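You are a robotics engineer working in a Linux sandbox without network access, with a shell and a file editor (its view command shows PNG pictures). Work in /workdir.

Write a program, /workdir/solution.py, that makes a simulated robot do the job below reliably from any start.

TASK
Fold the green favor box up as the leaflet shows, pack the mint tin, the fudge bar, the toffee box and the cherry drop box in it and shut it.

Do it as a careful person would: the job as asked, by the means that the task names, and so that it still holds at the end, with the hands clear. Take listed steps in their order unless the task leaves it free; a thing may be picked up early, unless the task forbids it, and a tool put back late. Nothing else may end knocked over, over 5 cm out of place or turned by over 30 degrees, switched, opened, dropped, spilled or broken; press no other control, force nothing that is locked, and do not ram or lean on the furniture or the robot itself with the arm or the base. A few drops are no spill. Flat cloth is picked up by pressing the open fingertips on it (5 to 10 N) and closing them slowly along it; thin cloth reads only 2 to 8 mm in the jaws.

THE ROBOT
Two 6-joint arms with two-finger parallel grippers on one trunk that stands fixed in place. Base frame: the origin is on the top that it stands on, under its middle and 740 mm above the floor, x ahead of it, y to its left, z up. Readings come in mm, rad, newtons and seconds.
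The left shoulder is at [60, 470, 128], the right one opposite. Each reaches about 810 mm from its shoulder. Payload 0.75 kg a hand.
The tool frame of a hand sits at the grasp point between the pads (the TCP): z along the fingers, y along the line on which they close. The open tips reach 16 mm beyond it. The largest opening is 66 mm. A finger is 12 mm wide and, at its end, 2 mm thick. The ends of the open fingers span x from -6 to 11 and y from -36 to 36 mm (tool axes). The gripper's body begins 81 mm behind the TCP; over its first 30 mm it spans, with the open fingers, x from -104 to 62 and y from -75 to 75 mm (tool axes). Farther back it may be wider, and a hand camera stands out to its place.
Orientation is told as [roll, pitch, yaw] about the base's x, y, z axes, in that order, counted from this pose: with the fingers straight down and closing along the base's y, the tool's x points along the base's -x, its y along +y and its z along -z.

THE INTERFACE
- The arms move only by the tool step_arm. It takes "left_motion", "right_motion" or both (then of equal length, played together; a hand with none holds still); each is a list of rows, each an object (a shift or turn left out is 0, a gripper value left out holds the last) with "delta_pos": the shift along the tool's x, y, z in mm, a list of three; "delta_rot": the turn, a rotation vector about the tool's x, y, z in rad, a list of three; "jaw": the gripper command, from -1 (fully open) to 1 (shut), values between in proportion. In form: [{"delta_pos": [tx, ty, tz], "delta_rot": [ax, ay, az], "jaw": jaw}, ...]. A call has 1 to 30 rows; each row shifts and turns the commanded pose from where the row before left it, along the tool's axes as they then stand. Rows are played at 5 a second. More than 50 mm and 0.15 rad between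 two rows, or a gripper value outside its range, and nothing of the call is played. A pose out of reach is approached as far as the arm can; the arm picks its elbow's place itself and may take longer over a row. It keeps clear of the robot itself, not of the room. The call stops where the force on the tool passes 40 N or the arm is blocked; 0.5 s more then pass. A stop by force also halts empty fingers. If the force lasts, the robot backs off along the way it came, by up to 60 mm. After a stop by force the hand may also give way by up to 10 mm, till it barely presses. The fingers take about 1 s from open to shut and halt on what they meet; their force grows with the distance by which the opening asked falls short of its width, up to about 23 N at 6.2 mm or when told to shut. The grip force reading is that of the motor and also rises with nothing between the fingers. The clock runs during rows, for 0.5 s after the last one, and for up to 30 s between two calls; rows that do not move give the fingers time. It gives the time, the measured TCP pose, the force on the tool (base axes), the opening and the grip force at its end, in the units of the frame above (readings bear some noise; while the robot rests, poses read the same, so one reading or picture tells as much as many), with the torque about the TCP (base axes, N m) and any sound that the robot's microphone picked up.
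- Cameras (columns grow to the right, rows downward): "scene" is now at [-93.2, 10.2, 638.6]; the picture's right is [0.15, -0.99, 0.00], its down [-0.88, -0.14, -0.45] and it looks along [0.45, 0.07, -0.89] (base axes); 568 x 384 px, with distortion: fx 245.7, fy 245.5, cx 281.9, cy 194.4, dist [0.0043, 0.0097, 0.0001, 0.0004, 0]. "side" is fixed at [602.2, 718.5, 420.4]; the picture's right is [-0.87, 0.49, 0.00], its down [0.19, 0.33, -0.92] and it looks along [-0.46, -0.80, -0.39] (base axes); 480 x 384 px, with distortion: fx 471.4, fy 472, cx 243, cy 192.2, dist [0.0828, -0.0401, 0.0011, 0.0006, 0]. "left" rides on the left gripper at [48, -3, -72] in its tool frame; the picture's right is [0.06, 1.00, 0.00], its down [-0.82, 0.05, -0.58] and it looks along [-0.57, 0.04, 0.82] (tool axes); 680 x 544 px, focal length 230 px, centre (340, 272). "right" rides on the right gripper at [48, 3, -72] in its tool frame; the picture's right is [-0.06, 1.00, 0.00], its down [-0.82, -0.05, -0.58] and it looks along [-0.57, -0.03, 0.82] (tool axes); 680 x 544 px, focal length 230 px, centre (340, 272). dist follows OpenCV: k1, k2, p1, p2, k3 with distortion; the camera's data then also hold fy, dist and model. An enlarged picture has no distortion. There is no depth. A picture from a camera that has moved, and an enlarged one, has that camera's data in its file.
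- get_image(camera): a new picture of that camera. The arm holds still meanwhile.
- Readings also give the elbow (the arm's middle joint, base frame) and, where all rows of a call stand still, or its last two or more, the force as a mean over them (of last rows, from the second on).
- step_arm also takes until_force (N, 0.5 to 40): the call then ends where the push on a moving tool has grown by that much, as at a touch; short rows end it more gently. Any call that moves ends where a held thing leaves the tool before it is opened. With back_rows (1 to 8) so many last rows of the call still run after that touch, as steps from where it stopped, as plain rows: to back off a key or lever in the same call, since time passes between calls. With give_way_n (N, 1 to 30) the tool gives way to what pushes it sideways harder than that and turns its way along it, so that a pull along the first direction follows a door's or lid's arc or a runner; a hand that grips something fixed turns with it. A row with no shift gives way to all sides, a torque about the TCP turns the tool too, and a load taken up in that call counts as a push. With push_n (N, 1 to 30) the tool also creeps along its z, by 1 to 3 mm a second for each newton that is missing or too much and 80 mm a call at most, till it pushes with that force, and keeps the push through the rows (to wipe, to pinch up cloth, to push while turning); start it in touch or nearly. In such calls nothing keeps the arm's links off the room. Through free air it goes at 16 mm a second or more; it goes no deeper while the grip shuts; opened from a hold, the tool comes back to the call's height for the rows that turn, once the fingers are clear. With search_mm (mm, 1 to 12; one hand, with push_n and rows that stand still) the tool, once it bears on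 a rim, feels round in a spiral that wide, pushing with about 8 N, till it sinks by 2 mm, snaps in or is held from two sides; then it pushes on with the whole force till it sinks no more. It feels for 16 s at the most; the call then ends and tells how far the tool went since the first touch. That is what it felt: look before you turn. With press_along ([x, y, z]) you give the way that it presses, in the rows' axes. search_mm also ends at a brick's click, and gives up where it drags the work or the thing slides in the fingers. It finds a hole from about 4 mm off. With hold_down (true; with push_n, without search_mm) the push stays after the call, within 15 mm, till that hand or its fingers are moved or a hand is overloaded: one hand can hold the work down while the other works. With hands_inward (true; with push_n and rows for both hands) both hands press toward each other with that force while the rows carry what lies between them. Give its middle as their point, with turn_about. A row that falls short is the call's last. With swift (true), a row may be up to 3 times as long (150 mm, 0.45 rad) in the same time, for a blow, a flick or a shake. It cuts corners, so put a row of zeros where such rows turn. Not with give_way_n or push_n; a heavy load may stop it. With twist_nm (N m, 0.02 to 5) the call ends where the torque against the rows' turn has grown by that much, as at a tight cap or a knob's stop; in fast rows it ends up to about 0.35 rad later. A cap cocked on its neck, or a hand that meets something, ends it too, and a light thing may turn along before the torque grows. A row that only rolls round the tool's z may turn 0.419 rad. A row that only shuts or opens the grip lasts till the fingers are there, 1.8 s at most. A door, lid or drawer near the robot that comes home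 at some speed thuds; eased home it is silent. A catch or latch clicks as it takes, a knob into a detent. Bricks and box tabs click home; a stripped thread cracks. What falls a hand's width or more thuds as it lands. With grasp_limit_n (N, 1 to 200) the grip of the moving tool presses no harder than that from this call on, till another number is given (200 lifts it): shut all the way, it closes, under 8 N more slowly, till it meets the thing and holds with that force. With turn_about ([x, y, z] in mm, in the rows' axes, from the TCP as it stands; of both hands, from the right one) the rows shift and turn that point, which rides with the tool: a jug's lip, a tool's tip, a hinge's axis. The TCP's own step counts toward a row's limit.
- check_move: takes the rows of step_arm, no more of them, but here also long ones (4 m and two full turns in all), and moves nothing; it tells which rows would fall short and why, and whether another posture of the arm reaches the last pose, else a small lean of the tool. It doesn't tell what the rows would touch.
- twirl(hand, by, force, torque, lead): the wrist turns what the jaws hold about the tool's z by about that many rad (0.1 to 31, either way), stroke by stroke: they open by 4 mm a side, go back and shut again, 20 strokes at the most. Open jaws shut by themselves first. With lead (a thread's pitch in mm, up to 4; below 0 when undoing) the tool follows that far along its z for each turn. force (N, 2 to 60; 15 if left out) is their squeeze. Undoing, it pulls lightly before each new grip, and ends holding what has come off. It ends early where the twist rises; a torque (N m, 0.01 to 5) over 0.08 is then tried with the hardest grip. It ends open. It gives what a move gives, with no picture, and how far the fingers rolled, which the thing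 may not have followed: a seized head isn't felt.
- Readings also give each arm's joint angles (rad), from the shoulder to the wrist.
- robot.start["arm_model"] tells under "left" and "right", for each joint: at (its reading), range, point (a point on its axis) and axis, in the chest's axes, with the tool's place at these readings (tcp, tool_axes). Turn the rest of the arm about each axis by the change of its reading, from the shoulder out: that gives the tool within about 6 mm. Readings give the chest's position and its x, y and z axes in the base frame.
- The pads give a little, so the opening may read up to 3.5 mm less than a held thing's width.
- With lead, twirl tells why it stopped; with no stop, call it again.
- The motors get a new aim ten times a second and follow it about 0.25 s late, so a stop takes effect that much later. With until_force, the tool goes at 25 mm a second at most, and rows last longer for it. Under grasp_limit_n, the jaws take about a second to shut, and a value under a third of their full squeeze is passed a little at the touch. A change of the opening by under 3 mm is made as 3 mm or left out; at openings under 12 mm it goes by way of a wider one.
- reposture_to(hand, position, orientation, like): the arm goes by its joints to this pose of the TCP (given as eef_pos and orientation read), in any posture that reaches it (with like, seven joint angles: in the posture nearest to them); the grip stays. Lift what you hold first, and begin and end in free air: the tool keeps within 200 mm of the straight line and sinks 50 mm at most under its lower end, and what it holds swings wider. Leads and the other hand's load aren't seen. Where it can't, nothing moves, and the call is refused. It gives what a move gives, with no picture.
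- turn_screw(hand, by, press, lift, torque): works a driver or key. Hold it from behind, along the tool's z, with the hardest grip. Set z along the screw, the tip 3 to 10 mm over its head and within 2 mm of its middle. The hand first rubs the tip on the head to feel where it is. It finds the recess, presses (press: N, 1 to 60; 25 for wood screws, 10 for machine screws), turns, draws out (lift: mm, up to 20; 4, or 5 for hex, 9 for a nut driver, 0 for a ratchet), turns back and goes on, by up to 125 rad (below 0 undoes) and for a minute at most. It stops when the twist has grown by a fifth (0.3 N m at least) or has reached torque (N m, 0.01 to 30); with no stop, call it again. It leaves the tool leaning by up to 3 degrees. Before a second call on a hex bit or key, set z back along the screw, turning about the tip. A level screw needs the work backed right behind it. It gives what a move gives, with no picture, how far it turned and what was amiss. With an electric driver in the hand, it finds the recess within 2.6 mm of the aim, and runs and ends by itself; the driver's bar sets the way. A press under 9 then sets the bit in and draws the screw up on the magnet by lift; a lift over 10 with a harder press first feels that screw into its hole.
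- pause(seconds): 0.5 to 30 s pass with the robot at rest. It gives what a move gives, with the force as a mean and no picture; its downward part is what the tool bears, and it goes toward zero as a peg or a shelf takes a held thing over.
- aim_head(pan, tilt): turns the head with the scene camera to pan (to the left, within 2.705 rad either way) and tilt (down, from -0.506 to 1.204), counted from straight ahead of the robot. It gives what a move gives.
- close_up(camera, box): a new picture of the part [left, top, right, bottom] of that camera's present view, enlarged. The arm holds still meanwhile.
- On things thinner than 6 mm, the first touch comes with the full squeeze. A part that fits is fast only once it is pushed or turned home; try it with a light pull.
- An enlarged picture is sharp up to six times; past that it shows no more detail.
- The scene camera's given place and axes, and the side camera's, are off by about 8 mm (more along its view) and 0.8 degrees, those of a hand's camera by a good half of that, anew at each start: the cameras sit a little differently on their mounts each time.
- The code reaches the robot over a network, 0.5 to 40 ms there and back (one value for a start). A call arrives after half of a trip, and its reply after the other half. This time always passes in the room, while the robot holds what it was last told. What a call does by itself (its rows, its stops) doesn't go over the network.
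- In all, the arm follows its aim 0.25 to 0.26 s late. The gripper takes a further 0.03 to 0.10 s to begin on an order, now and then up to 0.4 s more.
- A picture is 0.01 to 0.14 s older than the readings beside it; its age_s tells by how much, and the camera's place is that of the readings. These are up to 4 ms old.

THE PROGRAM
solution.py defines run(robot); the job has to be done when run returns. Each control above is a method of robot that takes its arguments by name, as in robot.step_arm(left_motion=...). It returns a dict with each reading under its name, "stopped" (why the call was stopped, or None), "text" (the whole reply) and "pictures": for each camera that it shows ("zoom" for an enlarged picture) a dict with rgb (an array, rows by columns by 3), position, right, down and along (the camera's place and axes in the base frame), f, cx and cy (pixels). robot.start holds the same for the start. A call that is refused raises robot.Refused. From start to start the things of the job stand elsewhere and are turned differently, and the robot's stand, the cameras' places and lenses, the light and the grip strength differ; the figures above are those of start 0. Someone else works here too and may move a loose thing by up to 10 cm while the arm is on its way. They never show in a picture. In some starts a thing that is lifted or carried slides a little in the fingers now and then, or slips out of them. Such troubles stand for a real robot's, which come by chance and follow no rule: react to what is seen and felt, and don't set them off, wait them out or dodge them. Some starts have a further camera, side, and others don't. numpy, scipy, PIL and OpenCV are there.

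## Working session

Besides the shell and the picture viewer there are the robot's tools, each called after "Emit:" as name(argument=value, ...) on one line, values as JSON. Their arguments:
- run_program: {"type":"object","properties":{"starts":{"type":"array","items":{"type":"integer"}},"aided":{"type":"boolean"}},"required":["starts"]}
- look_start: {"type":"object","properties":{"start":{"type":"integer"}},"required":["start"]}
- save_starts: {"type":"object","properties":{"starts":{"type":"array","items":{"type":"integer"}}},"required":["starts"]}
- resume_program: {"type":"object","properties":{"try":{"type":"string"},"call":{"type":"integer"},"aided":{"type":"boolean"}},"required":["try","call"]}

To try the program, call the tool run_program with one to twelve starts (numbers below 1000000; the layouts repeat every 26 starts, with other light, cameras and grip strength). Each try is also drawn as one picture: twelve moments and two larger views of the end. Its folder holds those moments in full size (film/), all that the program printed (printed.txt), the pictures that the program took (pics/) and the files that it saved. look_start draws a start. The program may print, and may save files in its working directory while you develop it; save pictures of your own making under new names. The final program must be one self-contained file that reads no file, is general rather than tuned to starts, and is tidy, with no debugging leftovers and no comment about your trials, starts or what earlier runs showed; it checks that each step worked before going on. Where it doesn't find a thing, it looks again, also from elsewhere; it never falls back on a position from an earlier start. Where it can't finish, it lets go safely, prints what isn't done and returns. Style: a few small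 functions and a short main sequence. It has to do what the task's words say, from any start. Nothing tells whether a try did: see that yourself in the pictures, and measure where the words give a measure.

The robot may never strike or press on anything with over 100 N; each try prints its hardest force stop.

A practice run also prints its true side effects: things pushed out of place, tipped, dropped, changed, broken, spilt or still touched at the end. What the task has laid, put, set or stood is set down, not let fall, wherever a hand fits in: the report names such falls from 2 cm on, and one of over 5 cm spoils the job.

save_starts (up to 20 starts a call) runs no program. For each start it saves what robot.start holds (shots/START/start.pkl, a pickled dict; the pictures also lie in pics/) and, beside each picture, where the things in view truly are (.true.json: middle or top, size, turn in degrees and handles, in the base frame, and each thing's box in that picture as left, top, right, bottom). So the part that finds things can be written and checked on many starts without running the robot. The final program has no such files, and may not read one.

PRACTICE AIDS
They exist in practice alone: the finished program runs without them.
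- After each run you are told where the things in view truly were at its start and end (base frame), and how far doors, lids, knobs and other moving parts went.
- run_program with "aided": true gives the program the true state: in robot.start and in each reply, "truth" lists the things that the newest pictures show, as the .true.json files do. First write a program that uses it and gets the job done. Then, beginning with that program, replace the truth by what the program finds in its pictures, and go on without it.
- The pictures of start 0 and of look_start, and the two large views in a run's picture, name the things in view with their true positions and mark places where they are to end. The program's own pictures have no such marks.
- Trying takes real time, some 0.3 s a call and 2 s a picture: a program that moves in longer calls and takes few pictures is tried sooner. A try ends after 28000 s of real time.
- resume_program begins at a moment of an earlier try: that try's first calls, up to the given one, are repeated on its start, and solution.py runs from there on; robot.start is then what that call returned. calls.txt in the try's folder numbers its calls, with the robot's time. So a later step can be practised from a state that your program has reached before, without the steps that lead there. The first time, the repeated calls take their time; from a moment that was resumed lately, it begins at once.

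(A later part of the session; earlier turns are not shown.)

```bash
cd /workdir; cat dev/p1_*.py dev/p2_*.py
```

```text
"""Folds the green favor box as its leaflet shows, packs the four sweets in it and shuts it.

Lengths are in mm and angles in degrees, but for joints. The box frame has its origin on the
table under the middle of the floor, x toward the front wall, y along it and z up.
"""
import re

import cv2
import numpy as np
from scipy.ndimage import gaussian_filter, map_coordinates
from scipy.optimize import minimize
from scipy.spatial.transform import Rotation

X, Y, Z = np.eye(3)


class Failed(Exception):
    """A step did not work."""


# ---------------------------------------------------------------- poses

def unit(v):
    return np.asarray(v, float) / np.linalg.norm(v)


def pose(place=(0, 0, 0), axes=np.eye(3)):
    T = np.eye(4)
    T[:3, :3], T[:3, 3] = axes, place
    return T


def turn(axis, degrees, about=(0, 0, 0)):
    R = cv2.Rodrigues(np.radians(degrees) * np.asarray(axis, float))[0]
    return pose(about - R @ about, R)


def nudge(six):
    """The pose of a small shift and a rotation vector."""
    return pose(six[:3]) @ turn(six[3:], 1)


def apply(T, points):
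    return np.asarray(points, float) @ T[:3, :3].T + T[:3, 3]


def rotvec(R):
    return Rotation.from_matrix(R[:3, :3]).as_rotvec()


def between(A, B, share):
    R = A[:3, :3] @ cv2.Rodrigues(share * rotvec(A[:3, :3].T @ B[:3, :3]))[0]
    return pose(A[:3, 3] + share * (B[:3, 3] - A[:3, 3]), R)


# ---------------------------------------------------------------- the box

CARD = 3.0
FLOOR_X, FLOOR_Y, WALL, LID = 54.0, 93.2, 53.3, 104.0


def blank():
    """Each panel's parent, a point and the axis of its crease, and its outline on the flat blank."""
    def both(half):
        return half + [(x, -y) for x, y in half[::-1]]

    panels = {
        'floor': (None, (0, 0), Z, both([(54, 93.2), (-54, 93.2)])),
        'front': ('floor', (54, 0), -Y, both([(97, 3), (107.4, 11), (107.4, 90.2), (54, 90.2)])),
        'back': ('floor', (-54, 0), Y, both([(-54, 90.2), (-107.4, 90.2)])),
        'lid': ('back', (-107.4, 0), Y, both([(-107.4, 82), (-211.4, 82)])),
        'tuck': ('lid', (-211.4, 0), Y, both([(-211.4, 76.7), (-236, 76.7), (-246, 73.5), (-254.5, 65), (-257.5, 54)])),
    }
    ear = [(57.6, 90), (57.6, 134.6), (61.4, 139.1), (89.5, 139.1), (103.5, 114), (105.6, 90)]
    wing = [(-110, 82), (-110, 86), (-114.7, 96), (-121, 103.4), (-129, 110), (-140, 117.4), (-153.5, 125),
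            (-189, 125), (-204.2, 82)]
    for side, mark in ((1, '+'), (-1, '-')):
        for name, parent, crease, outline in (
                ('front ear', 'front', 90, ear),
                ('back ear', 'back', 90, [(-x, y) for x, y in ear]),
                ('outer', 'floor', 93.2, [(55.5, 93.2), (55.5, 146.2), (-55.5, 146.2), (-55.5, 93.2)]),
                ('top', 'outer' + mark, 146.2, [(51.5, 146.2), (51.2, 153.2), (-51.2, 153.2), (-51.5, 146.2)]),
                ('inner', 'top' + mark, 153.2, [(51.2, 153.2), (48.6, 203.4), (-48.6, 203.4), (-51.2, 153.2)]),
                ('wing', 'lid', 82, wing)):
            panels[name + mark] = (parent, (0, side * crease), side * X, [(x, side * y) for x, y in outline])
    return panels


PANELS = blank()
NAMES = list(PANELS)
OUTLINES = [[(x, y, CARD / 2) for x, y in panel[3]] for panel in PANELS.values()]
SLOTS = [[(a * x, b * y) for x, y in ((17.6, 84.2), (39.6, 84.2), (39.6, 88.6), (17.6, 88.6))]
         for a in (1, -1) for b in (1, -1)]


def panel_poses(angles):
    """How each panel has moved from the flat blank, in the box frame, at these fold angles."""
    poses = {'floor': np.eye(4)}
    for name in NAMES[1:]:
        parent, point, axis, _ = PANELS[name]
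        poses[name] = poses[parent] @ turn(axis, angles.get(name, 0), np.array([*point, CARD / 2]))
    return poses


def inside(outline, point):
    return cv2.pointPolygonTest(np.float32(outline), (float(point[0]), float(point[1])), False) > 0


def edge_samples():
    """Points along the cut edges: panel number, place on the blank, outward normal, and whether
    a neighbour lies against that edge while the blank is flat."""
    rows = []
    outlines = [(k, PANELS[name][3], 1) for k, name in enumerate(NAMES) if k] + [(0, slot, -1) for slot in SLOTS]
    for k, outline, outward in outlines:
        corners = np.array(outline, float)
        for a, b in zip(corners, np.roll(corners, -1, 0)):
            length = np.linalg.norm(b - a)
            normal = np.array([b[1] - a[1], a[0] - b[0]]) / length
            normal *= -outward if inside(outline, (a + b) / 2 + 0.3 * normal) else outward
            for along in np.linspace(2, length - 2, int(length / 3)) if length > 6 else ():
                point = a + (b - a) * along / length
                near = [reach for reach in (0.5, 4) if k and any(inside(p[3], point + reach * normal)
                                                                 for p in PANELS.values())]
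                if 0.5 not in near:
                    rows.append((k, *point, *normal, bool(near)))
    rows = np.array(rows)
    flat = np.zeros((len(rows), 1))
    return rows[:, 0].astype(int), np.c_[rows[:, 1:3], flat + CARD / 2], np.c_[rows[:, 3:5], flat], rows[:, 5] > 0


EDGE_PANEL, EDGE_POINT, EDGE_NORMAL, EDGE_SLIT = edge_samples()
PANEL_MAP = np.full((480, 560), -1, np.int32)
for number, panel in enumerate(PANELS.values()):
    cv2.fillPoly(PANEL_MAP, [np.int32(np.round(np.array(panel[3]) + (280, 240)))], number)


def hidden(points, own, eye, poses):
    """Which of the points some other panel hides from the eye."""
    covered = np.zeros(len(points), bool)
    for k, T in enumerate(poses):
        a, b = apply(np.linalg.inv(T), eye), apply(np.linalg.inv(T), points)
        share = (CARD / 2 - a[2]) / (b[:, 2] - a[2] + 1e-9)
        hit = a + share[:, None] * (b - a)
        column, row = np.clip(hit[:, :2] + (280.5, 240.5), 0, (559, 479)).astype(int).T
        covered |= (share > 0) & (share < 1) & (PANEL_MAP[row, column] == k) & (own != k)
    return covered


# ---------------------------------------------------------------- the sweets

SWEET_HEIGHT = 17.0
# Length, width and the range of hues, as an angle in the plane of log(red / green) and log(blue / green).
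SWEETS = {'fudge bar': (75, 34, (304, 342)), 'cherry drop box': (70, 36, (345, 395)),
          'mint tin': (60, 40, (105, 165)), 'toffee box': (65, 42, (265, 303))}


def sweet_corners(name, place, level=0):
    """The corners of a sweet whose place is x, y and the bearing of its length."""
    length, width, _ = SWEETS[name]
    corners = [(x * length / 2, y * width / 2, z) for z in (0, SWEET_HEIGHT) for x, y in ((1, 1), (-1, 1), (-1, -1), (1, -1))]
    return apply(pose((*place[:2], level)) @ turn(Z, place[2]), corners)


# ---------------------------------------------------------------- the arms

HANDS = ('left', 'right')
SIDE = {'left': 1, 'right': -1}
JOINTS = [0, 1, 3, 4, 5, 6]
FINGERTIP = pose((3.5, 0, 16.4))
# The outline of a finger's end as its camera sees it: outer edge, end, inner edge (fingertip frame, shut).
FINGER_END = np.array([(9.6, 2.1, -15.6), (5.1, 0, -0.6), (-5.05, 0, -0.6), (-9.55, 1.0, -15.6)])
OPEN = 66.0


def read_tool(reply, hand):
    axes = Rotation.from_euler('xyz', reply[hand + '_orientation']).as_matrix() @ np.diag([-1.0, 1, -1])
    return pose(reply[hand + '_eef_pos'], axes)


class Chain:
    """An arm's kinematics as its motors see them."""

    def __init__(self, start, hand):
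        model, chest = start['arm_model'][hand], np.array(start['chest position'])
        self.rest, self.range = np.array(model['at'])[JOINTS], np.array(model['range'])[JOINTS]
        self.points = np.array(model['point'])[JOINTS] + chest
        self.axes = np.array([unit(model['axis'][j]) for j in JOINTS])
        self.tool = pose(model['tcp'] + chest, Rotation.from_matrix(np.transpose(model['tool_axes'])).as_matrix())

    def links(self, q):
        T, moved = np.eye(4), []
        for axis, point, angle in zip(self.axes, self.points, np.degrees(q - self.rest)):
            T = T @ turn(axis, angle, point)
            moved.append(T)
        return np.array(moved)

    def forward(self, q):
        return self.links(q)[-1] @ self.tool

    def jacobian(self, q):
        links = self.links(q)
        axes = np.einsum('jab,jb->ja', links[:, :3, :3], self.axes)
        points = np.einsum('jab,jb->ja', links[:, :3, :3], self.points) + links[:, :3, 3]
        return np.vstack([np.cross(axes, (links[-1] @ self.tool)[:3, 3] - points).T, axes.T])

    def solve(self, goal, q, forward=None):
        """The joint angles next to q at which forward gives the goal, and by how much that is missed."""
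        forward, scale = forward or self.forward, np.array([1, 1, 1, 200, 200, 200])
        for _ in range(60):
            T = forward(q)
            error = np.r_[goal[:3, 3] - T[:3, 3], rotvec(goal[:3, :3] @ T[:3, :3].T)] * scale
            if np.abs(error).max() < 0.02:
                break
            J = self.jacobian(q) * scale[:, None]
            step = np.linalg.solve(J.T @ J + 4 * np.eye(6), J.T @ error)
            q = q + step * min(1, 0.3 / np.abs(step).max())
        return q, np.abs(error).max()


# ---------------------------------------------------------------- seeing

class Picture:
    def __init__(self, data):
        self.rgb, self.focal = data['rgb'], data['f']
        self.centre = np.array([data['cx'], data['cy']]) - 0.5
        if 'dist' in data:
            lens = np.array([[self.focal, 0, self.centre[0]], [0, data['fy'], self.centre[1]], [0, 0, 1]])
            self.rgb = cv2.undistort(self.rgb, lens, np.array(data['dist'], float))
        axes = Rotation.from_matrix(np.c_[data['right'], data['down'], data['along']]).as_matrix()
        self.told = pose(data['position'], axes)
        colour = self.rgb.astype(np.float32)
        self.green = colour[..., 1] - colour[..., 0]
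        self.light = colour.max(2)
        self.card = self.green > 0.13 * self.light + 4

    def project(self, camera, points):
        seen = (points - camera[:3, 3]) @ camera[:3, :3]
        return seen[..., :2] / np.maximum(seen[..., 2:], 1e-3) * self.focal + self.centre

    def patches(self, hues):
        """The convex outlines of the patches whose hue, against the table's white, lies in a range."""
        colour = cv2.GaussianBlur(self.rgb.astype(np.float32), (0, 0), 0.8)
        dimmest = colour.min(2)
        colour /= np.median(colour[dimmest >= np.percentile(dimmest, 85)], axis=0)
        red, green, blue = np.log(colour + 0.04).transpose(2, 0, 1)
        hue = np.degrees(np.arctan2(blue - green, red - green))
        mask = ((hue - hues[0]) % 360 < hues[1] - hues[0]) & (np.hypot(blue - green, red - green) > 0.14)
        mask = cv2.morphologyEx(np.uint8(mask & (colour.max(2) > 0.15)), cv2.MORPH_OPEN, np.ones((3, 3)))
        mask = cv2.morphologyEx(mask, cv2.MORPH_CLOSE, np.ones((5, 5)))
        found = cv2.findContours(mask, cv2.RETR_EXTERNAL, cv2.CHAIN_APPROX_SIMPLE)[0]
        return [np.float32(cv2.convexHull(patch)[:, 0]) for patch in found if cv2.contourArea(patch) > 30]


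def sample(image, pixels, outside=np.nan):
    return map_coordinates(image, [pixels[..., 1], pixels[..., 0]], order=1, cval=outside)


def normals(pixels, along, outward):
    """Unit normals in the picture of edges through pixels and along, pointing to outward's side."""
    normal = (along - pixels)[:, ::-1] * (1, -1)
    normal *= np.sign((normal * (outward - pixels)).sum(1))[:, None]
    return normal / (np.linalg.norm(normal, axis=1)[:, None] + 1e-9)


def steepest_fall(image, pixels, normal, reach):
    """How far along each normal the image falls most steeply, and how steeply per pixel."""
    steps = np.arange(-reach - 1, reach + 1.01, 0.5)
    profile = sample(gaussian_filter(image, max(0.7, reach / 10)), pixels[:, None] + normal[:, None] * steps[:, None])
    fall = np.nan_to_num(profile[:, :-2] - profile[:, 2:])
    k = (fall * np.exp(-0.5 * (steps[1:-1] / reach) ** 2))[:, 1:-1].argmax(1) + 1
    before, peak, after = (fall[np.arange(len(k)), k + d] for d in (-1, 0, 1))
    shift = np.clip(0.5 * (before - after) / np.minimum(before - 2 * peak + after, -1e-6), -1, 1)
    return steps[k + 1] + 0.5 * shift, peak * (peak >= np.maximum(before, after))


class Belief:
    """A Kalman filter over the errors of the arms and the cameras, the box's pose and its fold angles."""

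    def __init__(self, chains):
        spreads = {'scene': [6, 6, 6, 0.6, 0.6, 0.6], 'box': [0.01] * 6, 'folds': [0.01] * (len(NAMES) - 1),
                   'jitter': [0.01] * 6}
        for hand in HANDS:
            spreads.update({hand + ' joints': [1, 0.7, 0.7, 3, 3, 4], hand + ' base': [2, 2, 2, 0.4, 0.4, 0.4],
                            hand + ' tip': [1, 0.7, 1], hand + ' camera': [4, 4, 4, 0.4, 0.4, 0.4]})
        ends = np.cumsum([len(s) for s in spreads.values()])
        self.index = {key: np.arange(end - len(s), end) for (key, s), end in zip(spreads.items(), ends)}
        self.index.update({name: self.index['folds'][k:k + 1] for k, name in enumerate(NAMES[1:])})
        self.x = np.zeros(ends[-1])
        self.P = np.diag(np.concatenate(list(spreads.values())) ** 2.0)
        self.chains = chains

    def __getitem__(self, key):
        return self.x[self.index[key]]

    def reset(self, key, spread, value=None):
        """Forgets what is known of these numbers, down to the given spread."""
        i = self.index[key]
        self.P[i, :] = self.P[:, i] = 0
        self.P[i, i] = np.square(spread)
        if value is not None:
            self.x[i] = value

    def angles(self):
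        return dict(zip(NAMES[1:], self['folds']))

    def box(self):
        x, y, z, roll, pitch, yaw = self['box']
        return pose((x, y, z)) @ turn(Z, yaw) @ turn((roll, pitch, 0), 1)

    def panels(self):
        return self.box() @ np.array(list(panel_poses(self.angles()).values()))

    def fingertip(self, hand, q):
        """The true pose of the middle between the fingers' ends at these motor angles."""
        chain = self.chains[hand]
        shoulder = pose(chain.points[1])
        tool = chain.forward(q + np.radians(self[hand + ' joints']))
        return (shoulder @ nudge(self[hand + ' base']) @ np.linalg.inv(shoulder) @ tool @ FINGERTIP
                @ pose(self[hand + ' tip']))

    def slopes(self, function, keys):
        """The derivatives of a function of the state, by the state's numbers under these keys."""
        value = function()
        slopes = np.zeros(value.shape + self.x.shape)
        for i in np.concatenate([self.index[key] for key in keys]):
            self.x[i] += 0.01
            slopes[..., i] = (function() - value) / 0.01
            self.x[i] -= 0.01
        return slopes

    def fit(self, measure, reaches):
        """Updates the state from edges sought over ever shorter reaches (pixels); gives the share that fit.
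        measure(reach) gives each edge's offset, its derivatives, and the number of edges sought."""
        start, knowledge = self.x.copy(), np.linalg.inv(self.P)
        for reach in reaches:
            offset, slopes, sought = measure(reach)
            step, trust = np.zeros_like(self.x), np.ones(len(offset))
            for _ in range(6):
                weighted = slopes.T * trust / max(1.5, reach / 2) ** 2
                total = knowledge + weighted @ slopes
                step = np.linalg.solve(total, weighted @ offset - knowledge @ (self.x - start))
                trust = 1 / (1 + ((offset - slopes @ step) / max(0.8, reach / 4)) ** 2) ** 2
            self.x += step
        self.P = np.linalg.inv(total)
        return (np.abs(offset - slopes @ step) < 1.2).sum() / max(sought, 1)


class View:
    """A picture, and where its camera truly was as far as the belief knows."""

    def __init__(self, belief, data, arm=None):
        self.belief, self.picture, self.arm = belief, Picture(data), arm
        self.keys = ['scene', 'jitter']
        if arm:
            self.q, self.gap = arm.q.copy(), arm.gap
            self.keys = [arm.hand + part for part in (' joints', ' base', ' tip', ' camera')] + ['jitter']

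    def mount(self):
        return self.arm.mount @ nudge(self.belief[self.arm.hand + ' camera'])

    def camera(self):
        if self.arm:
            camera = self.belief.fingertip(self.arm.hand, self.q) @ self.mount()
        else:
            camera = self.picture.told @ nudge(self.belief['scene'])
        return camera @ nudge(self.belief['jitter'])

    def outline(self):
        """The box's cut edges in sight: their numbers, a function for their pixels, and their normals."""
        poses, camera = self.belief.panels(), self.camera()
        T = poses[EDGE_PANEL]
        middle = np.einsum('nab,nb->na', T[:, :3, :3], EDGE_POINT) + T[:, :3, 3]
        sight = camera[:3, 3] - middle
        facing = (sight * T[:, :3, 2]).sum(1) / np.linalg.norm(sight, axis=1)
        on_face = EDGE_POINT + np.outer(np.sign(facing) * CARD / 2, Z)

        def pixels(which, shift=0):
            moved = self.belief.panels()[EDGE_PANEL[which]]
            points = np.einsum('nab,nb->na', moved[:, :3, :3], (on_face + shift)[which]) + moved[:, :3, 3]
            return self.picture.project(self.camera(), points)

        every = np.arange(len(middle))
        inward = middle + T[:, :3, 2] * (np.sign(facing) * CARD / 2)[:, None] \
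            - np.einsum('nab,nb->na', T[:, :3, :3], EDGE_NORMAL)
        shown = (np.abs(facing) > 0.15) & (-sight @ camera[:3, 2] > 20) & ~hidden(inward, EDGE_PANEL, camera[:3, 3], poses)
        shown &= np.isfinite(sample(self.picture.green, pixels(every))) & ~(EDGE_SLIT & (middle[:, 2] < 8))
        which = every[shown]
        normal = normals(pixels(which), pixels(which, np.cross(EDGE_NORMAL, Z)), pixels(which, EDGE_NORMAL))
        return which, lambda: pixels(which), normal

    def box_edges(self, reach):
        picture = self.picture
        _, locate, normal = self.outline()
        pixels = locate()
        offset, fall = steepest_fall(picture.green, pixels, normal, reach)
        found = pixels + normal * offset[:, None]
        on_card = sample(picture.green, found - 2.5 * normal, 0) > 12
        good = on_card & (fall > 5 / max(1, reach / 7))
        if reach > 4:
            good &= sample(picture.light, found + 5 * normal, 0) > 75
        slopes = self.belief.slopes(lambda: (locate() * normal).sum(1), self.keys + ['box', 'folds'])
        return offset[good], slopes[good], (sample(picture.green, pixels - 2.5 * normal, 0) > 12).sum()

    def finger_edges(self, reach):
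        share = np.linspace(0.15, 0.85, 12)[:, None, None]
        points = (FINGER_END[:-1] + share * np.diff(FINGER_END, axis=0)).reshape(-1, 3) + (0, self.gap / 2, 0)
        along = np.tile(np.diff(FINGER_END, axis=0), (12, 1)) / 20
        outward = np.tile([(1, 0, 0), (0, -1, 0), (0, -1, 0)], (12, 1))
        points, along, outward = (np.vstack([a, a * (1, -1, 1)]) for a in (points, along, outward))

        def locate(shift=0):
            return self.picture.project(self.mount(), points + shift)

        normal = normals(locate(), locate(along), locate(outward))
        offset, fall = steepest_fall(-np.sqrt(self.picture.light), locate(), normal, reach)
        good = fall > 0.4 / max(1, reach / 7)
        slopes = self.belief.slopes(lambda: (locate() * normal).sum(1), [self.arm.hand + ' camera'])
        return 2 * offset[good], 2 * slopes[good], len(points)

    def search_box(self):
        """Steps each loose number of the box to where its shape covers the most green and the least ground.
        Gives how much of the green in sight that explains."""
        belief, picture, camera = self.belief, self.picture, self.camera()
        pixels = np.indices(picture.card.shape)[::-1].reshape(2, -1).T
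        off_leaflet = self.on_plane(pixels, 0)[:, 0].reshape(picture.card.shape) > -50
        evidence = np.where(picture.card, 1, -1 * (picture.light > 75)) * off_leaflet
        doubt = 25 * (picture.focal / np.linalg.norm(camera[:3, 3] - belief.box()[:3, 3])) ** 2
        start, spread = belief.x.copy(), np.sqrt(np.diag(belief.P))

        def cover():
            shape = np.zeros(evidence.shape, np.uint8)
            for T, outline in zip(belief.panels(), OUTLINES):
                cv2.fillPoly(shape, [np.int32(16 * picture.project(camera, apply(T, outline)))], 1, shift=4)
            return (evidence * shape).sum()

        def merit(i, value):
            belief.x[i] = value
            return cover() - doubt * abs(value - start[i]) / spread[i]

        loose = [i for i in np.r_[belief.index['box'], belief.index['folds']] if spread[i] > 3]
        for reach in (3, 2, 1, 0.5, 0.2):
            for i in loose:
                belief.x[i] = max(belief.x[i] + spread[i] * np.linspace(-reach, reach, 13), key=lambda v: merit(i, v))
        belief.P[loose, loose] = 9
        return cover() / max((evidence > 0).sum(), 1)

    def fit_box(self, reaches):
        self.belief.reset('jitter', [0.4, 0.4, 0.4, 0.15, 0.15, 0.15] if self.arm else [0.2] * 3 + [0.02] * 3, 0)
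        return self.belief.fit(self.box_edges, reaches)

    def on_plane(self, pixels, height):
        camera, picture = self.camera(), self.picture
        rays = np.c_[(pixels - picture.centre) / picture.focal, np.ones(len(pixels))] @ camera[:3, :3].T
        return camera[:3, 3] + rays * ((height - camera[2, 3]) / rays[:, 2])[:, None]

    def from_above(self, image, frame, size, step):
        """The image laid onto the plane z = 0 of a frame: rows run along its x, columns along its y."""
        x, y = np.meshgrid(*(np.arange(-s, s + step / 2, step) for s in size), indexing='ij')
        pixels = self.picture.project(self.camera(), apply(frame, np.stack([x, y, 0 * x], -1))).astype(np.float32)
        return cv2.remap(image, pixels[..., 0], pixels[..., 1], cv2.INTER_LINEAR)


def find_blank(view):
    """Where the flat blank lies (x, y, yaw), from its green shape, and how well that matches."""
    table = view.from_above(np.float32(view.picture.card), pose((200, 0, CARD)), (520, 580), 4)
    best = (0, None)
    for yaw in np.arange(-70, 71, 2):
        turned = cv2.getRotationMatrix2D((280, 240), -yaw, 0.25) + ((0, 0, -208), (0, 0, -168))
        shape = cv2.warpAffine(np.float32(PANEL_MAP >= 0), turned, (145, 145)).T
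        _, score, _, (column, row) = cv2.minMaxLoc(cv2.matchTemplate(table, shape, cv2.TM_CCOEFF_NORMED))
        if score > best[0]:
            best = (score, (4 * (row + 72) - 320, 4 * (column + 72) - 580, yaw))
    return best


def find_sweet(view, name, level=0, allowed=lambda place: True):
    """How well the best patch of a sweet's colour matches its shape (0 to 1), and its place."""
    camera, best = view.camera(), (0, None)

    def mismatch(place, patch):
        shape = cv2.convexHull(np.float32(view.picture.project(camera, sweet_corners(name, place, level))))
        shared = cv2.intersectConvexConvex(shape, patch)[0]
        return 1 - shared / (cv2.contourArea(shape) + cv2.contourArea(patch) - shared)

    for patch in view.picture.patches(SWEETS[name][2]):
        flat = np.float32(view.on_plane(patch, level + SWEET_HEIGHT - 4)[:, :2])
        middle = (flat.min(0) + flat.max(0)) / 2
        if not (600 < cv2.contourArea(flat) < 9000 and allowed(middle)):
            continue
        start = min(([*middle, bearing] for bearing in range(0, 180, 10)), key=lambda place: mismatch(place, patch))
        fit = minimize(mismatch, start, (patch,), 'Nelder-Mead',
                       options={'initial_simplex': start + 5 * np.eye(4, 3), 'xatol': 0.1, 'fatol': 1e-3})
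        best = max(best, (1 - fit.fun, fit.x), key=lambda found: found[0])
    return best


def find_far_edge(view):
    """How far ahead the table ends."""
    blue = np.float32(view.picture.rgb[..., 2])
    table = view.from_above(blue, pose((380, 0, 0)), (180, 420), 2)
    fall = np.median((table[:-4] - table[4:]) / (table[:-4] + table[4:] + 1), axis=1)
    return 204 + 2 * fall.argmax()
```

```bash
cd /workdir; cat dev/p3_*.py dev/p4_*.py
```

```text
# ---------------------------------------------------------------- moving

STIFFNESS = np.array([60, 265, 227, 78, 37, 10.4])
FRICTION = np.array([4, 16, 10, 4, 5, 4]) * 1e-3


def grasp(tip, bearing, lean, roll=0):
    """A pose of the fingertips. The hand leans from upright toward a bearing. At roll 0 the fingers close
    across that bearing, with the camera underneath."""
    return pose(tip) @ turn(Z, bearing) @ turn(Y, lean) @ turn(Z, roll) @ turn(X, 180)


class Arm:
    """Plans in true poses of the fingertips and leads the soft joints by what their friction holds back."""

    def __init__(self, start, hand, belief):
        self.hand, self.side, self.belief, self.chain = hand, SIDE[hand], belief, belief.chains[hand]
        self.mount = np.linalg.inv(read_tool(start, hand) @ FINGERTIP) @ Picture(start['pictures'][hand]).told
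        self.sag = np.zeros(3)
        self.read(start)
        self.let_be()

    def read(self, reply):
        rough = np.array(reply[self.hand + '_joint angles'])[JOINTS]
        self.q = self.chain.solve(read_tool(reply, self.hand), rough)[0]
        self.gap = reply[self.hand + '_finger_gap']

    def let_be(self):
        """Takes the measured pose as the commanded one, as the robot does at the start and after a stop."""
        self.aim, self.command = self.q.copy(), self.chain.forward(self.q)
        self.heading, self.bias, self.push = np.zeros(6), np.zeros(6), np.zeros(3)

    def tip(self, q=None):
        return self.belief.fingertip(self.hand, self.q if q is None else q)

    @property
    def goal(self):
        return self.tip(self.aim)

    @property
    def facing(self):
        """The sign of the box's y on this arm's side."""
        return self.side if self.belief.box()[0, 0] > 0 else -self.side

    def at(self, tip, bearing, lean, roll=0, lower=0):
        """A grasp in the box frame, told as for the left hand and mirrored for the right. With the gap
        between the fingers given as lower, the point is that of the lower finger."""
        s = self.facing
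        return self.belief.box() @ grasp(np.multiply(tip, (1, s, 1)), s * bearing, lean, s * roll) \
            @ pose((0, -s * np.sign(roll) * lower / 2, 0))

    def joints_for(self, goal, q):
        q, miss = self.chain.solve(goal, q, self.tip)
        if miss > 1 or (q < self.chain.range[:, 0] + 0.02).any() or (q > self.chain.range[:, 1] - 0.02).any():
            raise Failed(f'the {self.hand} hand cannot reach {np.round(goal[:3, 3])} {q} {miss}')
        return q

    def posture_for(self, goal):
        """The joint angles for a goal with the forearm turned least."""
        found = []
        for bend, roll in ((1, 0), (1, 2), (1, -2), (-1, 0), (-1, 2), (-1, -2)):
            try:
                found.append(self.joints_for(goal, np.r_[self.chain.rest[:3], 0, bend, roll]))
            except Failed:
                pass
        if not found:
            raise Failed(f'the {self.hand} hand cannot reach {np.round(goal[:3, 3])}')
        return min(found, key=lambda q: abs(q[3]) + (q[4] < 0))

    def row(self, q, push):
        """The row that takes the joints to q, with the fingertips pushing with a force (N) on what they touch."""
        self.heading = np.clip(self.heading + (q - self.aim) / 1e-3, -1, 1)
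        self.bias *= np.exp(-np.abs(q - self.aim) / 0.04)
        self.aim, self.push = q, push
        strain = self.chain.jacobian(q)[:3].T @ push / 1000 / STIFFNESS
        self.heading = np.clip(self.heading + 0.3 * strain / FRICTION, -1, 1)
        lag = FRICTION * self.heading
        reach = np.hypot(*(apply(self.chain.forward(q), (0, 0, -100)) - self.chain.points[1])[:2])
        lag[1] += (reach - 330) * (2.2e-5 * self.heading[1] - 5.5e-5)
        command = pose(-self.sag) @ self.chain.forward(q + lag + self.bias + strain)
        step = np.linalg.inv(self.command) @ command
        self.command = command
        return {'delta_pos': step[:3, 3].tolist(), 'delta_rot': rotvec(step).tolist()}


class Rig:
    def __init__(self, robot):
        self.robot, self.reply = robot, robot.start
        self.belief = Belief({hand: Chain(robot.start, hand) for hand in HANDS})
        self.arms = self.left, self.right = [Arm(robot.start, hand, self.belief) for hand in HANDS]
        self.scene = Picture(robot.start['pictures']['scene'])
        self.edge, self.sweets, self.clicks = None, {}, 0

    def nearer(self, place):
        return self.left if place[1] > 0 else self.right

    def call(self, control, **arguments):
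        self.reply = getattr(self.robot, control)(**arguments)
        self.clicks += self.reply['text'].count('click')
        for arm in self.arms if control in ('step_arm', 'pause') else ():
            arm.read(self.reply)
        return self.reply

    def play(self, plans, gap=None, **options):
        """Plays each arm's list of joint angles and pushes. Card that slips from the fingers is no cause to stop."""
        gap, slips = gap or {}, 0
        while any(plans.values()):
            rows = {arm: [arm.row(*step) if step else {} for step in plan[:30]] for arm, plan in plans.items()}
            for arm in gap:
                rows[arm][0]['jaw'] = 1 - 2 * gap[arm] / OPEN
            stop = self.call('step_arm', **{arm.hand + '_motion': rows[arm] for arm in rows}, **options)['stopped']
            done = 30
            if 'short by' in self.reply['text']:
                stop = 'the pose is out of reach'
            if stop:
                log('STOP', stop)
                for arm in self.arms:
                    arm.let_be()
                slips += 1
                if 'left the tool' not in stop or slips > 3:
                    raise Failed('a move was stopped: ' + stop)
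                done = int(re.search(r'row (\d+)', stop)[1]) - 1
            plans = {arm: plan[done:] for arm, plan in plans.items()}

    def move(self, paths, speed=120, gap=None, push=None):
        """Leads each arm through its list of poses, at a speed in mm/s. The fingers go to their gap at
        once; the push (N, per arm) is reached by the end of the first stretch."""
        plans = {arm: [(arm.aim, arm.push)] for arm in paths}
        for goals in zip(*paths.values()):
            starts = [arm.tip(plan[-1][0]) for arm, plan in plans.items()]
            pushes = [(plan[-1][1], np.array((push or {}).get(arm, (0, 0, 0)), float)) for arm, plan in plans.items()]
            span = max(max(np.linalg.norm(b[:3, 3] - a[:3, 3]) * 5 / speed,
                           np.linalg.norm(rotvec(a.T @ b)) / min(0.09, speed / 700), np.linalg.norm(g - f) / 2.5)
                       for a, b, (f, g) in zip(starts, goals, pushes))
            count = max(1, int(np.ceil(span - 0.1)))
            for share in np.arange(1, count + 1) / count:
                for (arm, plan), a, b, (f, g) in zip(plans.items(), starts, goals, pushes):
                    plan.append((arm.joints_for(between(a, b, share), plan[-1][0]), f + share * (g - f)))
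        self.play({arm: plan[1:] for arm, plan in plans.items()}, gap)

    def swing(self, goals, gap=None):
        """Takes arms by their joints to poses in free air, and learns there how far they sag."""
        ways = {arm: np.linspace(arm.aim, arm.posture_for(goal), 41) for arm, goal in goals.items()}
        steps = [np.linalg.inv(arm.tip(p)) @ arm.tip(q) for arm, way in ways.items() for p, q in zip(way, way[1:])]
        count = int(np.ceil(40 * max(max(np.linalg.norm(T[:3, 3]) / 30, np.linalg.norm(rotvec(T)) / 0.1)
                                     for T in steps)))
        count = max(count, *(int(np.abs(way[-1] - way[0]).max() / 0.14) + 1 for way in ways.values()))
        self.play({arm: [(q, np.zeros(3)) for q in np.linspace(way[0], way[-1], count + 1)[1:]]
                   for arm, way in ways.items()}, gap)
        for arm in goals:
            arm.sag = np.clip(arm.sag + 0.3 * (arm.tip() - arm.goal)[:3, 3], -8, 8)

    def clear(self, arm, goals):
        """Whether the arm passes through these poses without meeting the robot itself."""
        way = list(np.linspace(arm.aim, arm.posture_for(goals[0]), 9)[1:])
        for goal in goals[1:]:
            way.append(arm.joints_for(goal, way[-1]))
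        poses = [arm.command] + [arm.chain.forward(q) for q in way]
        steps = [np.linalg.inv(a) @ b for a, b in zip(poses, poses[1:])]
        rows = [{'delta_pos': step[:3, 3].tolist(), 'delta_rot': rotvec(step).tolist()} for step in steps]
        text = self.robot.check_move(**{arm.hand + '_motion': rows})['text']
        log('check', text[:80])
        return 'fall short' not in text

    def settle(self, *arms, within=0.7):
        """Corrects the commands of hands in free air till they stand at their goals."""
        for _ in range(5):
            off = [arm for arm in arms if np.linalg.norm((arm.tip() - arm.goal)[:3, 3]) > within]
            if not off:
                return
            for arm in off:
                error = arm.aim - arm.q
                matters = np.linalg.norm(arm.chain.jacobian(arm.q)[:3], axis=0) * np.abs(error) > within / 2
                back = matters & (error * arm.heading < 0)
                arm.heading = np.where(back, np.sign(error), arm.heading)
                arm.bias = np.where(back, -0.35 * FRICTION * arm.heading, arm.bias + 0.9 * error * matters).clip(-0.04, 0.04)
            self.play({arm: [(arm.aim, arm.push)] for arm in off})

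    def grip(self, gaps, force=200):
        self.play({arm: [None] for arm in gaps}, gaps, grasp_limit_n=force)

    def wait(self, seconds):
        self.call('pause', seconds=seconds)

    def hand_view(self, arm):
        return View(self.belief, self.call('get_image', camera=arm.hand)['pictures'][arm.hand], arm)

    def scene_view(self, points=None, margin=6):
        """The head's picture, enlarged to the part that shows the points if any are given."""
        if points is None:
            return View(self.belief, self.call('get_image', camera='scene')['pictures']['scene'])
        pixels = self.scene.project(self.scene.told @ nudge(self.belief['scene']), np.array(points, float))
        size = np.array(self.scene.rgb.shape[1::-1])
        box = np.r_[np.clip(pixels.min(0) - margin, 0, size - 20), np.clip(pixels.max(0) + margin, 20, size)]
        return View(self.belief, self.call('close_up', camera='scene', box=box.tolist())['pictures']['zoom'])


# ---------------------------------------------------------------- getting ready

def hand(arm, tip, out=0, ahead=0, roll=0):
    """A pose of the fingertips. Upright, the fingers point down and close along x, with the camera on the
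    arm's own side. The hand is rolled about the fingers, then leant out to that side and ahead to +x."""
    upright = pose(axes=np.c_[arm.side * Y, arm.side * X, -Z])
    return pose(tip) @ turn(Y, ahead) @ turn(X, -arm.side * out) @ turn(Z, arm.side * roll) @ upright


def place_blank(rig):
    view = rig.scene_view()
    match, place = find_blank(view)
    if match < 0.6:
        raise Failed('the flat box is not in sight')
    rig.belief.reset('box', [20, 20, 0.01, 0.01, 0.01, 5], [place[0], place[1], 0, 0, 0, place[2]])
    view.fit_box((6, 4, 3, 2))


def calibrate(rig):
    """Learns where the fingertips and the cameras truly are, from views of the flat blank."""
    rig.robot.aim_head(pan=0, tilt=1.1)
    rig.scene = rig.scene_view().picture
    stances = (((250, 190, 150), 20, 0, 20), ((300, 170, 110), 30, 25, 60), ((290, 130, 70), 10, 10, 95),
               ((230, 150, 70), 50, 0, 0), ((200, 150, 90), 25, -15, -70), ((230, 130, 110), 20, 0, 0))
    for k, ((x, y, z), *lean) in enumerate(stances):
        rig.move({arm: [hand(arm, (x, arm.side * y, z), *lean)] for arm in rig.arms})
        if k == 0:
            place_blank(rig)
        for arm in rig.arms:
            view = rig.hand_view(arm)
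            fingers = rig.belief.fit(view.finger_edges, (20, 12, 6, 3, 2) if k == 0 else (4, 2)) if k < 3 else 1
            before = arm.tip()
            share = view.fit_box((40, 30, 20, 12, 8, 5, 3, 2) if k < 3 else (12, 6, 3, 2))
            log('cal', k, arm.hand, round(fingers, 2), round(share, 2), (arm.tip() - before)[:3, 3])
    share = rig.scene_view(apply(rig.belief.box(), EDGE_POINT)).fit_box((8, 4, 2))
    rig.edge = find_far_edge(rig.scene_view())
    log('scene', round(share, 2), rig.belief['box'], 'edge', rig.edge); full(rig, 'cal')
```

```bash
cd /workdir; cat dev/p5_*.py
```

```text
# ---------------------------------------------------------------- folding

OVERHANG, HOME = 82, (230, 0, -180)


def polar(centre, radius, angle, below=0):
    """A point of a panel that has turned up by an angle about centre, as (outward, up), or one below it."""
    c, s = np.cos(np.radians(angle)), np.sin(np.radians(angle))
    return centre[0] + radius * c + below * s, centre[1] + radius * s - below * c


def own(arm, panel):
    """The name of that one of a pair of panels which lies on an arm's side."""
    return panel + ('+' if arm.facing > 0 else '-')


def raised(T, height):
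    return pose((0, 0, height)) @ T


def backed(T, distance):
    return T @ pose((0, 0, -distance))


def press(rig, spots, force=9, clear=45):
    """Sets fingertips down on the card."""
    rig.move({arm: [raised(T, clear), raised(T, 8)] for arm, T in spots.items()})
    rig.move({arm: [T] for arm, T in spots.items()}, speed=40)
    rig.move({arm: [T] for arm, T in spots.items()}, push={arm: (0, 0, -force) for arm in spots})


def lift_off(rig, *arms, height=60):
    rig.move({arm: [arm.goal, raised(arm.goal, 10)] for arm in arms}, speed=60)
    rig.move({arm: [raised(arm.goal, height)] for arm in arms})


def stand_by(rig, *arms):
    """Takes hands aside, out of the head's sight of the box."""
    rig.swing({arm: grasp((290, 300 * arm.side, 170), -45 * arm.side + 180, 5) for arm in arms})


def let_go(rig, *arms, gap=40):
    rig.grip({arm: gap for arm in arms})
    rig.move({arm: [backed(arm.goal, 70)] for arm in arms})


def retreat(rig):
    """Frees the hands, wherever they are, and takes them aside."""
    for arm in rig.arms:
        if arm.goal[2, 3] < 80 or arm.push.any():
            let_go(rig, arm, gap=min(arm.gap + 20, OPEN))
    stand_by(rig, *rig.arms)


def expect(rig, spread, angles):
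    for name, angle in angles.items():
        rig.belief.reset(name, spread, angle)


def look(rig, *guesses, spread=10):
    """Finds the box anew from the head, folded about as in the one of these guesses that fits best."""
    belief = rig.belief
    before = belief.x.copy(), belief.P.copy()
    extent = [apply(belief.box() @ T, outline) for guess in guesses or [{}]
              for T, outline in zip(panel_poses({**belief.angles(), **guess}).values(), OUTLINES)]
    for shift, yaw, margin in ((10, 5, 12), (40, 15, 60)):
        view, fits = rig.scene_view(np.vstack(extent), margin), []
        for guess in guesses or [{}]:
            belief.x, belief.P = (part.copy() for part in before)
            belief.reset('box', [shift, shift, 0.01, 0.01, 0.01, yaw])
            expect(rig, spread, guess)
            fits.append((view.search_box(), belief.x, belief.P))
        match, belief.x, belief.P = max(fits, key=lambda fit: fit[0])
        if match > 0.7:
            share = view.fit_box((8, 4, 2))
            log('look', np.array([f[0] * 100 for f in fits]), round(share, 2), belief['box'][[0, 1, 5]], {k: round(v) for k, v in belief.angles().items() if any(k in g for g in guesses)})
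            return belief.angles()
        log('look BAD', np.array([f[0] * 100 for f in fits]))
    belief.x, belief.P = before
    raise Failed('the box is not as expected')


def near(rig, x, yaw, within):
    """Whether the box stands straight ahead at this distance and bearing."""
    return (np.abs(rig.belief['box'][[0, 1, 5]] - (x, 0, yaw)) < np.multiply(within, (1, 2, 0.8))).all()


def pinch(rig, *arms):
    rig.grip({arm: 0 for arm in arms}); log('pinch', [arm.gap for arm in arms])
    if min(arm.gap for arm in arms) < 1:
        raise Failed('the fingers missed the card')


def square_up(rig):
    """Slides the flat blank under the fingertips till its front wall hangs squarely over the far edge."""
    spots = {arm: arm.at((-10, 115, 3), 90, 30, 90) for arm in rig.arms}
    rig.swing({arm: raised(T, 60) for arm, T in spots.items()}, gap={arm: 0 for arm in rig.arms})
    press(rig, spots, 4)
    for _ in range(4):
        look(rig)
        if near(rig, rig.edge - OVERHANG, 0, 4):
            break
        box, goal = rig.belief.box(), pose((rig.edge - OVERHANG, 0, 0))
        way = [between(box, goal, share) @ np.linalg.inv(box) for share in (0.25, 0.5, 0.75, 1)]
        rig.move({arm: [pose(apply(T, arm.goal[:3, 3]), arm.goal[:3, :3]) for T in way] for arm in rig.arms},
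                 speed=50, push={arm: arm.push for arm in rig.arms})
        rig.belief.x[rig.belief.index['box']] = rig.edge - OVERHANG, 0, 0, 0, 0, 0
    lift_off(rig, *rig.arms)


def is_square(rig):
    look(rig)
    return near(rig, rig.edge - OVERHANG, 0, 5)


def raise_front(rig):
    """Folds the front wall up with a finger from under its overhang, and past upright so that it stays."""
    left, right = rig.arms

    def finger(radius, angle):
        x, z = polar((FLOOR_X, CARD / 2), radius, angle)
        return right.at((x, 35, z), 52, 50 - 0.2 * max(0, angle - 90))

    hold = left.at((-35, 0, 3.5), 110, 35)
    rig.swing({left: raised(hold, 50), right: raised(finger(85, 0), 60)}, gap={left: OPEN, right: 0})
    press(rig, {left: hold})
    look(rig)
    rig.move({right: [finger(85, 10), finger(78, -12)]})
    rig.move({right: [finger(50, -17)]}, speed=40)
    rig.move({right: [finger(46, angle) for angle in np.linspace(-10, 165, 15)]}, speed=60)
    state(rig, 'over')
    rig.wait(18)
    rig.move({right: [finger(46, angle) for angle in (150, 130, 110, 90)] + [finger(90, 70)]})
    lift_off(rig, left, right, height=90)


def front_stands(rig):
    return look(rig, *({'front': wall, 'front ear+': ear, 'front ear-': ear} for wall, ear in ((90, -20), (45, 0), (0, 0))))['front'] > 78


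def half_turn(start, end):
    """The box's way, as x, y and yaw, by the middle of the table where it has room to turn."""
    way = np.linspace(start, end, 13)[1:]
    way[:, :2] += ((245, 20) - way[:, :2]) * np.minimum(1, 1.3 * np.sin(np.radians(way[:, 2:])) ** 2)
    return way


def turn_round(rig):
    """Takes the box by its front wall and slides it round, till its lid hangs over the far edge."""
    arm, goal = rig.left, (rig.edge - OVERHANG - 4, 0, -180)
    spot = apply(panel_poses(rig.belief.angles())['front'], (92, 32, CARD / 2))
    grip = rig.belief.box() @ grasp((*spot[:2], 30), 0, 0, -90)
    rig.swing({arm: backed(grip, 60)}, gap={arm: 40})
    rig.move({arm: [grip]}, speed=80)
    rig.settle(arm, within=1.5)
    pinch(rig, arm); state(rig, 'gripped')
    held = np.linalg.inv(rig.belief.box()) @ grip
    way = half_turn(rig.belief['box'][[0, 1, 5]], goal)
    rig.move({arm: [pose((x, y, 1)) @ turn(Z, yaw) @ held for x, y, yaw in way]}, speed=70)
    rig.belief.x[rig.belief.index['box'][[0, 1, 5]]] = goal
    let_go(rig, arm, gap=30)


def is_turned(rig):
    look(rig)
    return near(rig, rig.edge - OVERHANG - 4, -180, 10)


def raise_back(rig):
    """Folds the back wall up, and past upright, by a wing of the overhanging lid."""
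    left, right = rig.arms

    def wing(back, lid, out=0):
        box = rig.belief.box()
        return box @ panel_poses({'back': back, 'lid': lid})['lid'] @ np.linalg.inv(box) \
            @ right.at((-170, 98 + out, CARD / 2), 100, 90, -90)

    hold = left.at((14, -40, 3.5), 0, 14, 180)
    rig.swing({left: raised(hold, 75), right: raised(wing(0, 0, 50), 130)}, gap={left: OPEN, right: OPEN})
    press(rig, {left: hold})
    rig.move({right: [wing(0, -4, 50), wing(0, -4)]}, speed=80)
    pinch(rig, right)
    forward = rig.belief.box()[:3, 0]
    rig.move({right: [wing(back, 0) for back in np.linspace(10, 80, 7)]}, speed=70, push={right: Z}); state(rig, '80')
    rig.move({right: [wing(95, -15), wing(110, -33)]}, speed=40, push={right: 3 * forward - 2 * Z}); state(rig, '110')
    rig.move({right: [wing(123, -48), wing(137, -62)]}, speed=40, push={right: 2.5 * forward - 6 * Z}); full(rig, '137')
    force = 7
    for _ in range(8):
        rig.move({right: [wing(150, -68)]}, speed=20, push={right: -force * Z})
        rig.wait(2); state(rig, f'bear {force:.0f}')
        force = np.clip(force + 0.5 * (right.tip() - right.goal)[2, 3], 0, 18)
    full(rig, 'waited')
    rig.move({right: [wing(135, -60), wing(104, -48)]}, speed=70)
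    rig.grip({right: 50}); full(rig, 'open')
    rig.move({right: [wing(92, -42), wing(92, -42, 60)]}, speed=70); full(rig, 'out')
    lift_off(rig, left, height=100)


def back_stands(rig):
    guesses = ({'back': wall, 'lid': lid, 'back ear+': ear, 'back ear-': ear}
               for wall, lid, ear in ((90, -42, -30), (45, 0, 0), (0, 0, 0)))
    return look(rig, *guesses)['back'] > 75


def hold_front(rig, arm):
    """Pinches the front wall, holding it upright and the box on the table."""
    x = apply(panel_poses(rig.belief.angles())['front'], (92, 0, CARD / 2))[0]
    over = arm.at((x, 48, 28), 90, 15, 180)
    box = rig.belief.box()
    hold = box @ turn(Y, 2.5, (FLOOR_X, 0, 0)) @ np.linalg.inv(box) @ arm.at((FLOOR_X, 48, 28), 90, 15, 180)
    rig.swing({arm: backed(over, 60)}, gap={arm: 40})
    rig.move({arm: [over]}, speed=80)
    rig.settle(arm, within=1.5)
    rig.move({arm: [hold]}, speed=10, gap={arm: 0})
    expect(rig, 2, {'front': 88})


def fold_ear(rig, arm, wall):
    """Sweeps an ear inward, far enough that it springs back to square."""
    name = own(arm, wall + ' ear')
    end = 1 if wall == 'front' else -1

    def finger(angle, radius=39):
        ear = panel_poses({**rig.belief.angles(), name: angle})[name]
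        x, y, _ = apply(ear, (end * 76, arm.facing * (90 + radius), -7))
        if wall == 'front':
            return arm.at((x, abs(y), 18), 105, 20, 165)
        bearing, lean = (np.interp(angle, (55, 90, 125, 160), v) for v in ((90, 90, 55, 35), (40, 24, 15, 18)))
        return arm.at((x, abs(y), 18), bearing, lean, 290 - bearing)

    start = rig.belief[name][0] - 18
    outside = finger(start, 39 if wall == 'front' else 64)
    rig.swing({arm: raised(backed(outside, 45), 30)}, gap={arm: 0})
    rig.move({arm: [backed(outside, 45), outside, finger(start)]})
    rig.move({arm: [finger(angle) for angle in np.linspace(start, 158, 10)[1:]]}, speed=70)
    rig.wait(5); full(rig, name)
    rig.move({arm: [finger(angle) for angle in (140, 115, 90, 70)]})
    rig.move({arm: [backed(arm.goal, 30), raised(backed(arm.goal, 30), 40)]}); full(rig, 'rest')
    expect(rig, 3, {name: 88})


def fold_ears(rig):
    """Draws the box back from the edge and folds the ears that are still out."""
    for arm, other in (rig.arms[::-1], rig.arms):
        hold_front(rig, other); state(rig, 'held')
        shift = pose((*(HOME[:2] - rig.belief['box'][:2]), 0))
        if np.linalg.norm(shift[:3, 3]) > 10:
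            rig.move({other: [raised(shift @ other.goal, 1), shift @ other.goal]}, speed=70)
            rig.belief.x[rig.belief.index['box'][:2]] = HOME[:2]; state(rig, 'slid')
        look(rig)
        for wall in ('back', 'front'):
            if rig.belief[own(arm, wall + ' ear')] < 45:
                fold_ear(rig, arm, wall)
        let_go(rig, other); state(rig, 'let go')


def ears_are_in(rig):
    ears = {name: 88 for name in NAMES if 'ear' in name}
    look(rig, {'back': 84, 'lid': -42})
    angles = look(rig, ears, spread=50)
    expect(rig, 3, {name: 88 for name in ears if angles[name] > 45})
    return min(angles[name] for name in ears) > 45


def right_back(rig, arm):
    """Draws the back wall upright again by an ear: the inner walls roll over only between upright walls."""
    def ear(back):
        box = rig.belief.box()
        return box @ turn(Y, back - 90, (-FLOOR_X, 0, CARD / 2)) @ np.linalg.inv(box) \
            @ arm.at((-27, 90, 24), 90, 0, 90) @ turn(Y, 20)

    rig.swing({arm: backed(ear(84), 65)}, gap={arm: 40})
    rig.move({arm: [ear(84)]}, speed=80)
    rig.grip({arm: 0}); full(rig, 'ear')
    rig.move({arm: [ear(95)]}, speed=30, push={arm: -3 * Z}); full(rig, 'upright')
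    let_go(rig, arm); full(rig, 'righted')
    expect(rig, 2, {'back': 88})


def astride(arm, y, z, lean=48, gap=0):
    return arm.at((12, y, z), 90, lean, -90, gap)


def roll_side(rig, arm, other, heel):
    """Raises an outer wall and rolls its inner wall over the ears. The other hand holds the box, and tilts
    it about its far end, the heel, to let a finger under the card."""
    rig.swing({arm: astride(arm, 228, 60)}, gap={arm: 0})
    rig.move({arm: [astride(arm, 222, 7)]}, speed=80)
    rig.settle(arm, within=1.5)
    box, hold = rig.belief.box(), other.goal
    tilted = box @ turn(X, 5 * arm.facing, (0, -heel * arm.facing, 0)) @ np.linalg.inv(box) @ hold
    rig.move({other: [raised(tilted, 4)]}, speed=30); full(rig, 'lifted')
    rig.move({arm: [astride(arm, 188, 8)]}, speed=50)
    rig.move({other: [hold], arm: [astride(arm, 185, 20)]}, speed=30, push={other: -4 * Z})
    rig.move({arm: [astride(arm, 176, 42)]}, speed=60)
    rig.grip({arm: 48})
    rig.move({arm: [astride(arm, *polar((FLOOR_Y, 1.5), 89, a), 48, -48) for a in (55, 70, 85, 95)]}, speed=70); full(rig, 'up')
    rig.move({arm: [astride(arm, y, z, lean, 48) for y, z, lean in ((103, 48, 48), (98, 38, 45), (97, 36, 28), (97, 33, 10))]},
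             speed=60); full(rig, 'down')


def squeeze(rig, *arms):
    """Shuts the fingers slowly on rolled walls, so that their tabs have time to drop into the slots."""
    rig.move({arm: [astride(arm, 88, 8, 1)] for arm in arms}, speed=15); state(rig, 'centred')
    t0 = rig.reply['time_s']
    rig.grip({arm: 0 for arm in arms}, force=6); state(rig, f"slow {rig.reply['time_s'] - t0:.1f}")
    rig.wait(1); state(rig, 'slow')
    rig.grip({arm: 0 for arm in arms}); state(rig, 'shut')


def lock_side(rig, arm):
    for gap, y, z in ((44, 96, 18), (40, 96, 7), (30, 96, 7), (24, 96, 7)):
        rig.move({arm: [astride(arm, y, z, 1, gap)]}, speed=40, gap={arm: gap}); state(rig, f'gap {gap}')
    squeeze(rig, arm)


def press_sides(rig):
    """Presses on the rolled walls, so that their tabs click home."""
    spots = {arm: arm.at((6, 89, 56), 90, 0, 180) for arm in rig.arms}
    rig.swing({arm: raised(T, 40) for arm, T in spots.items()}, gap={arm: 44 for arm in rig.arms})
    look(rig); state(rig, 'above')
    press(rig, {arm: arm.at((6, 89, 56), 90, 0, 180) for arm in rig.arms}, 8, clear=20); state(rig, 'pressed')
    lift_off(rig, *rig.arms, height=40); state(rig, 'lifted')


def fold_sides(rig):
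    left, right = rig.arms
    hold_front(rig, right)
    right_back(rig, left)
    roll_side(rig, left, right, 205)
    lock_side(rig, left)
    let_go(rig, right)
    roll_side(rig, right, left, 95)
    lock_side(rig, right)
    let_go(rig, left, right, gap=30)
    expect(rig, 1, {panel + mark: angle for panel, angle in (('outer', 90), ('top', 88), ('inner', 92)) for mark in '+-'}); ckpt(rig, 'rolled')
    press_sides(rig)


def sides_are_locked(rig):
    def side(mark, *angles):
        return {panel + mark: angle for panel, angle in zip(('outer', 'top', 'inner'), angles)}

    states = ((90, 88, 92), (45, 45, 45), (0, 0, 0))
    angles = look(rig, *({**side('+', *a), **side('-', *b)} for a in states for b in states), spread=3)
    log('clicks', rig.clicks)
    return min(angles['outer+'], angles['outer-']) > 80
```

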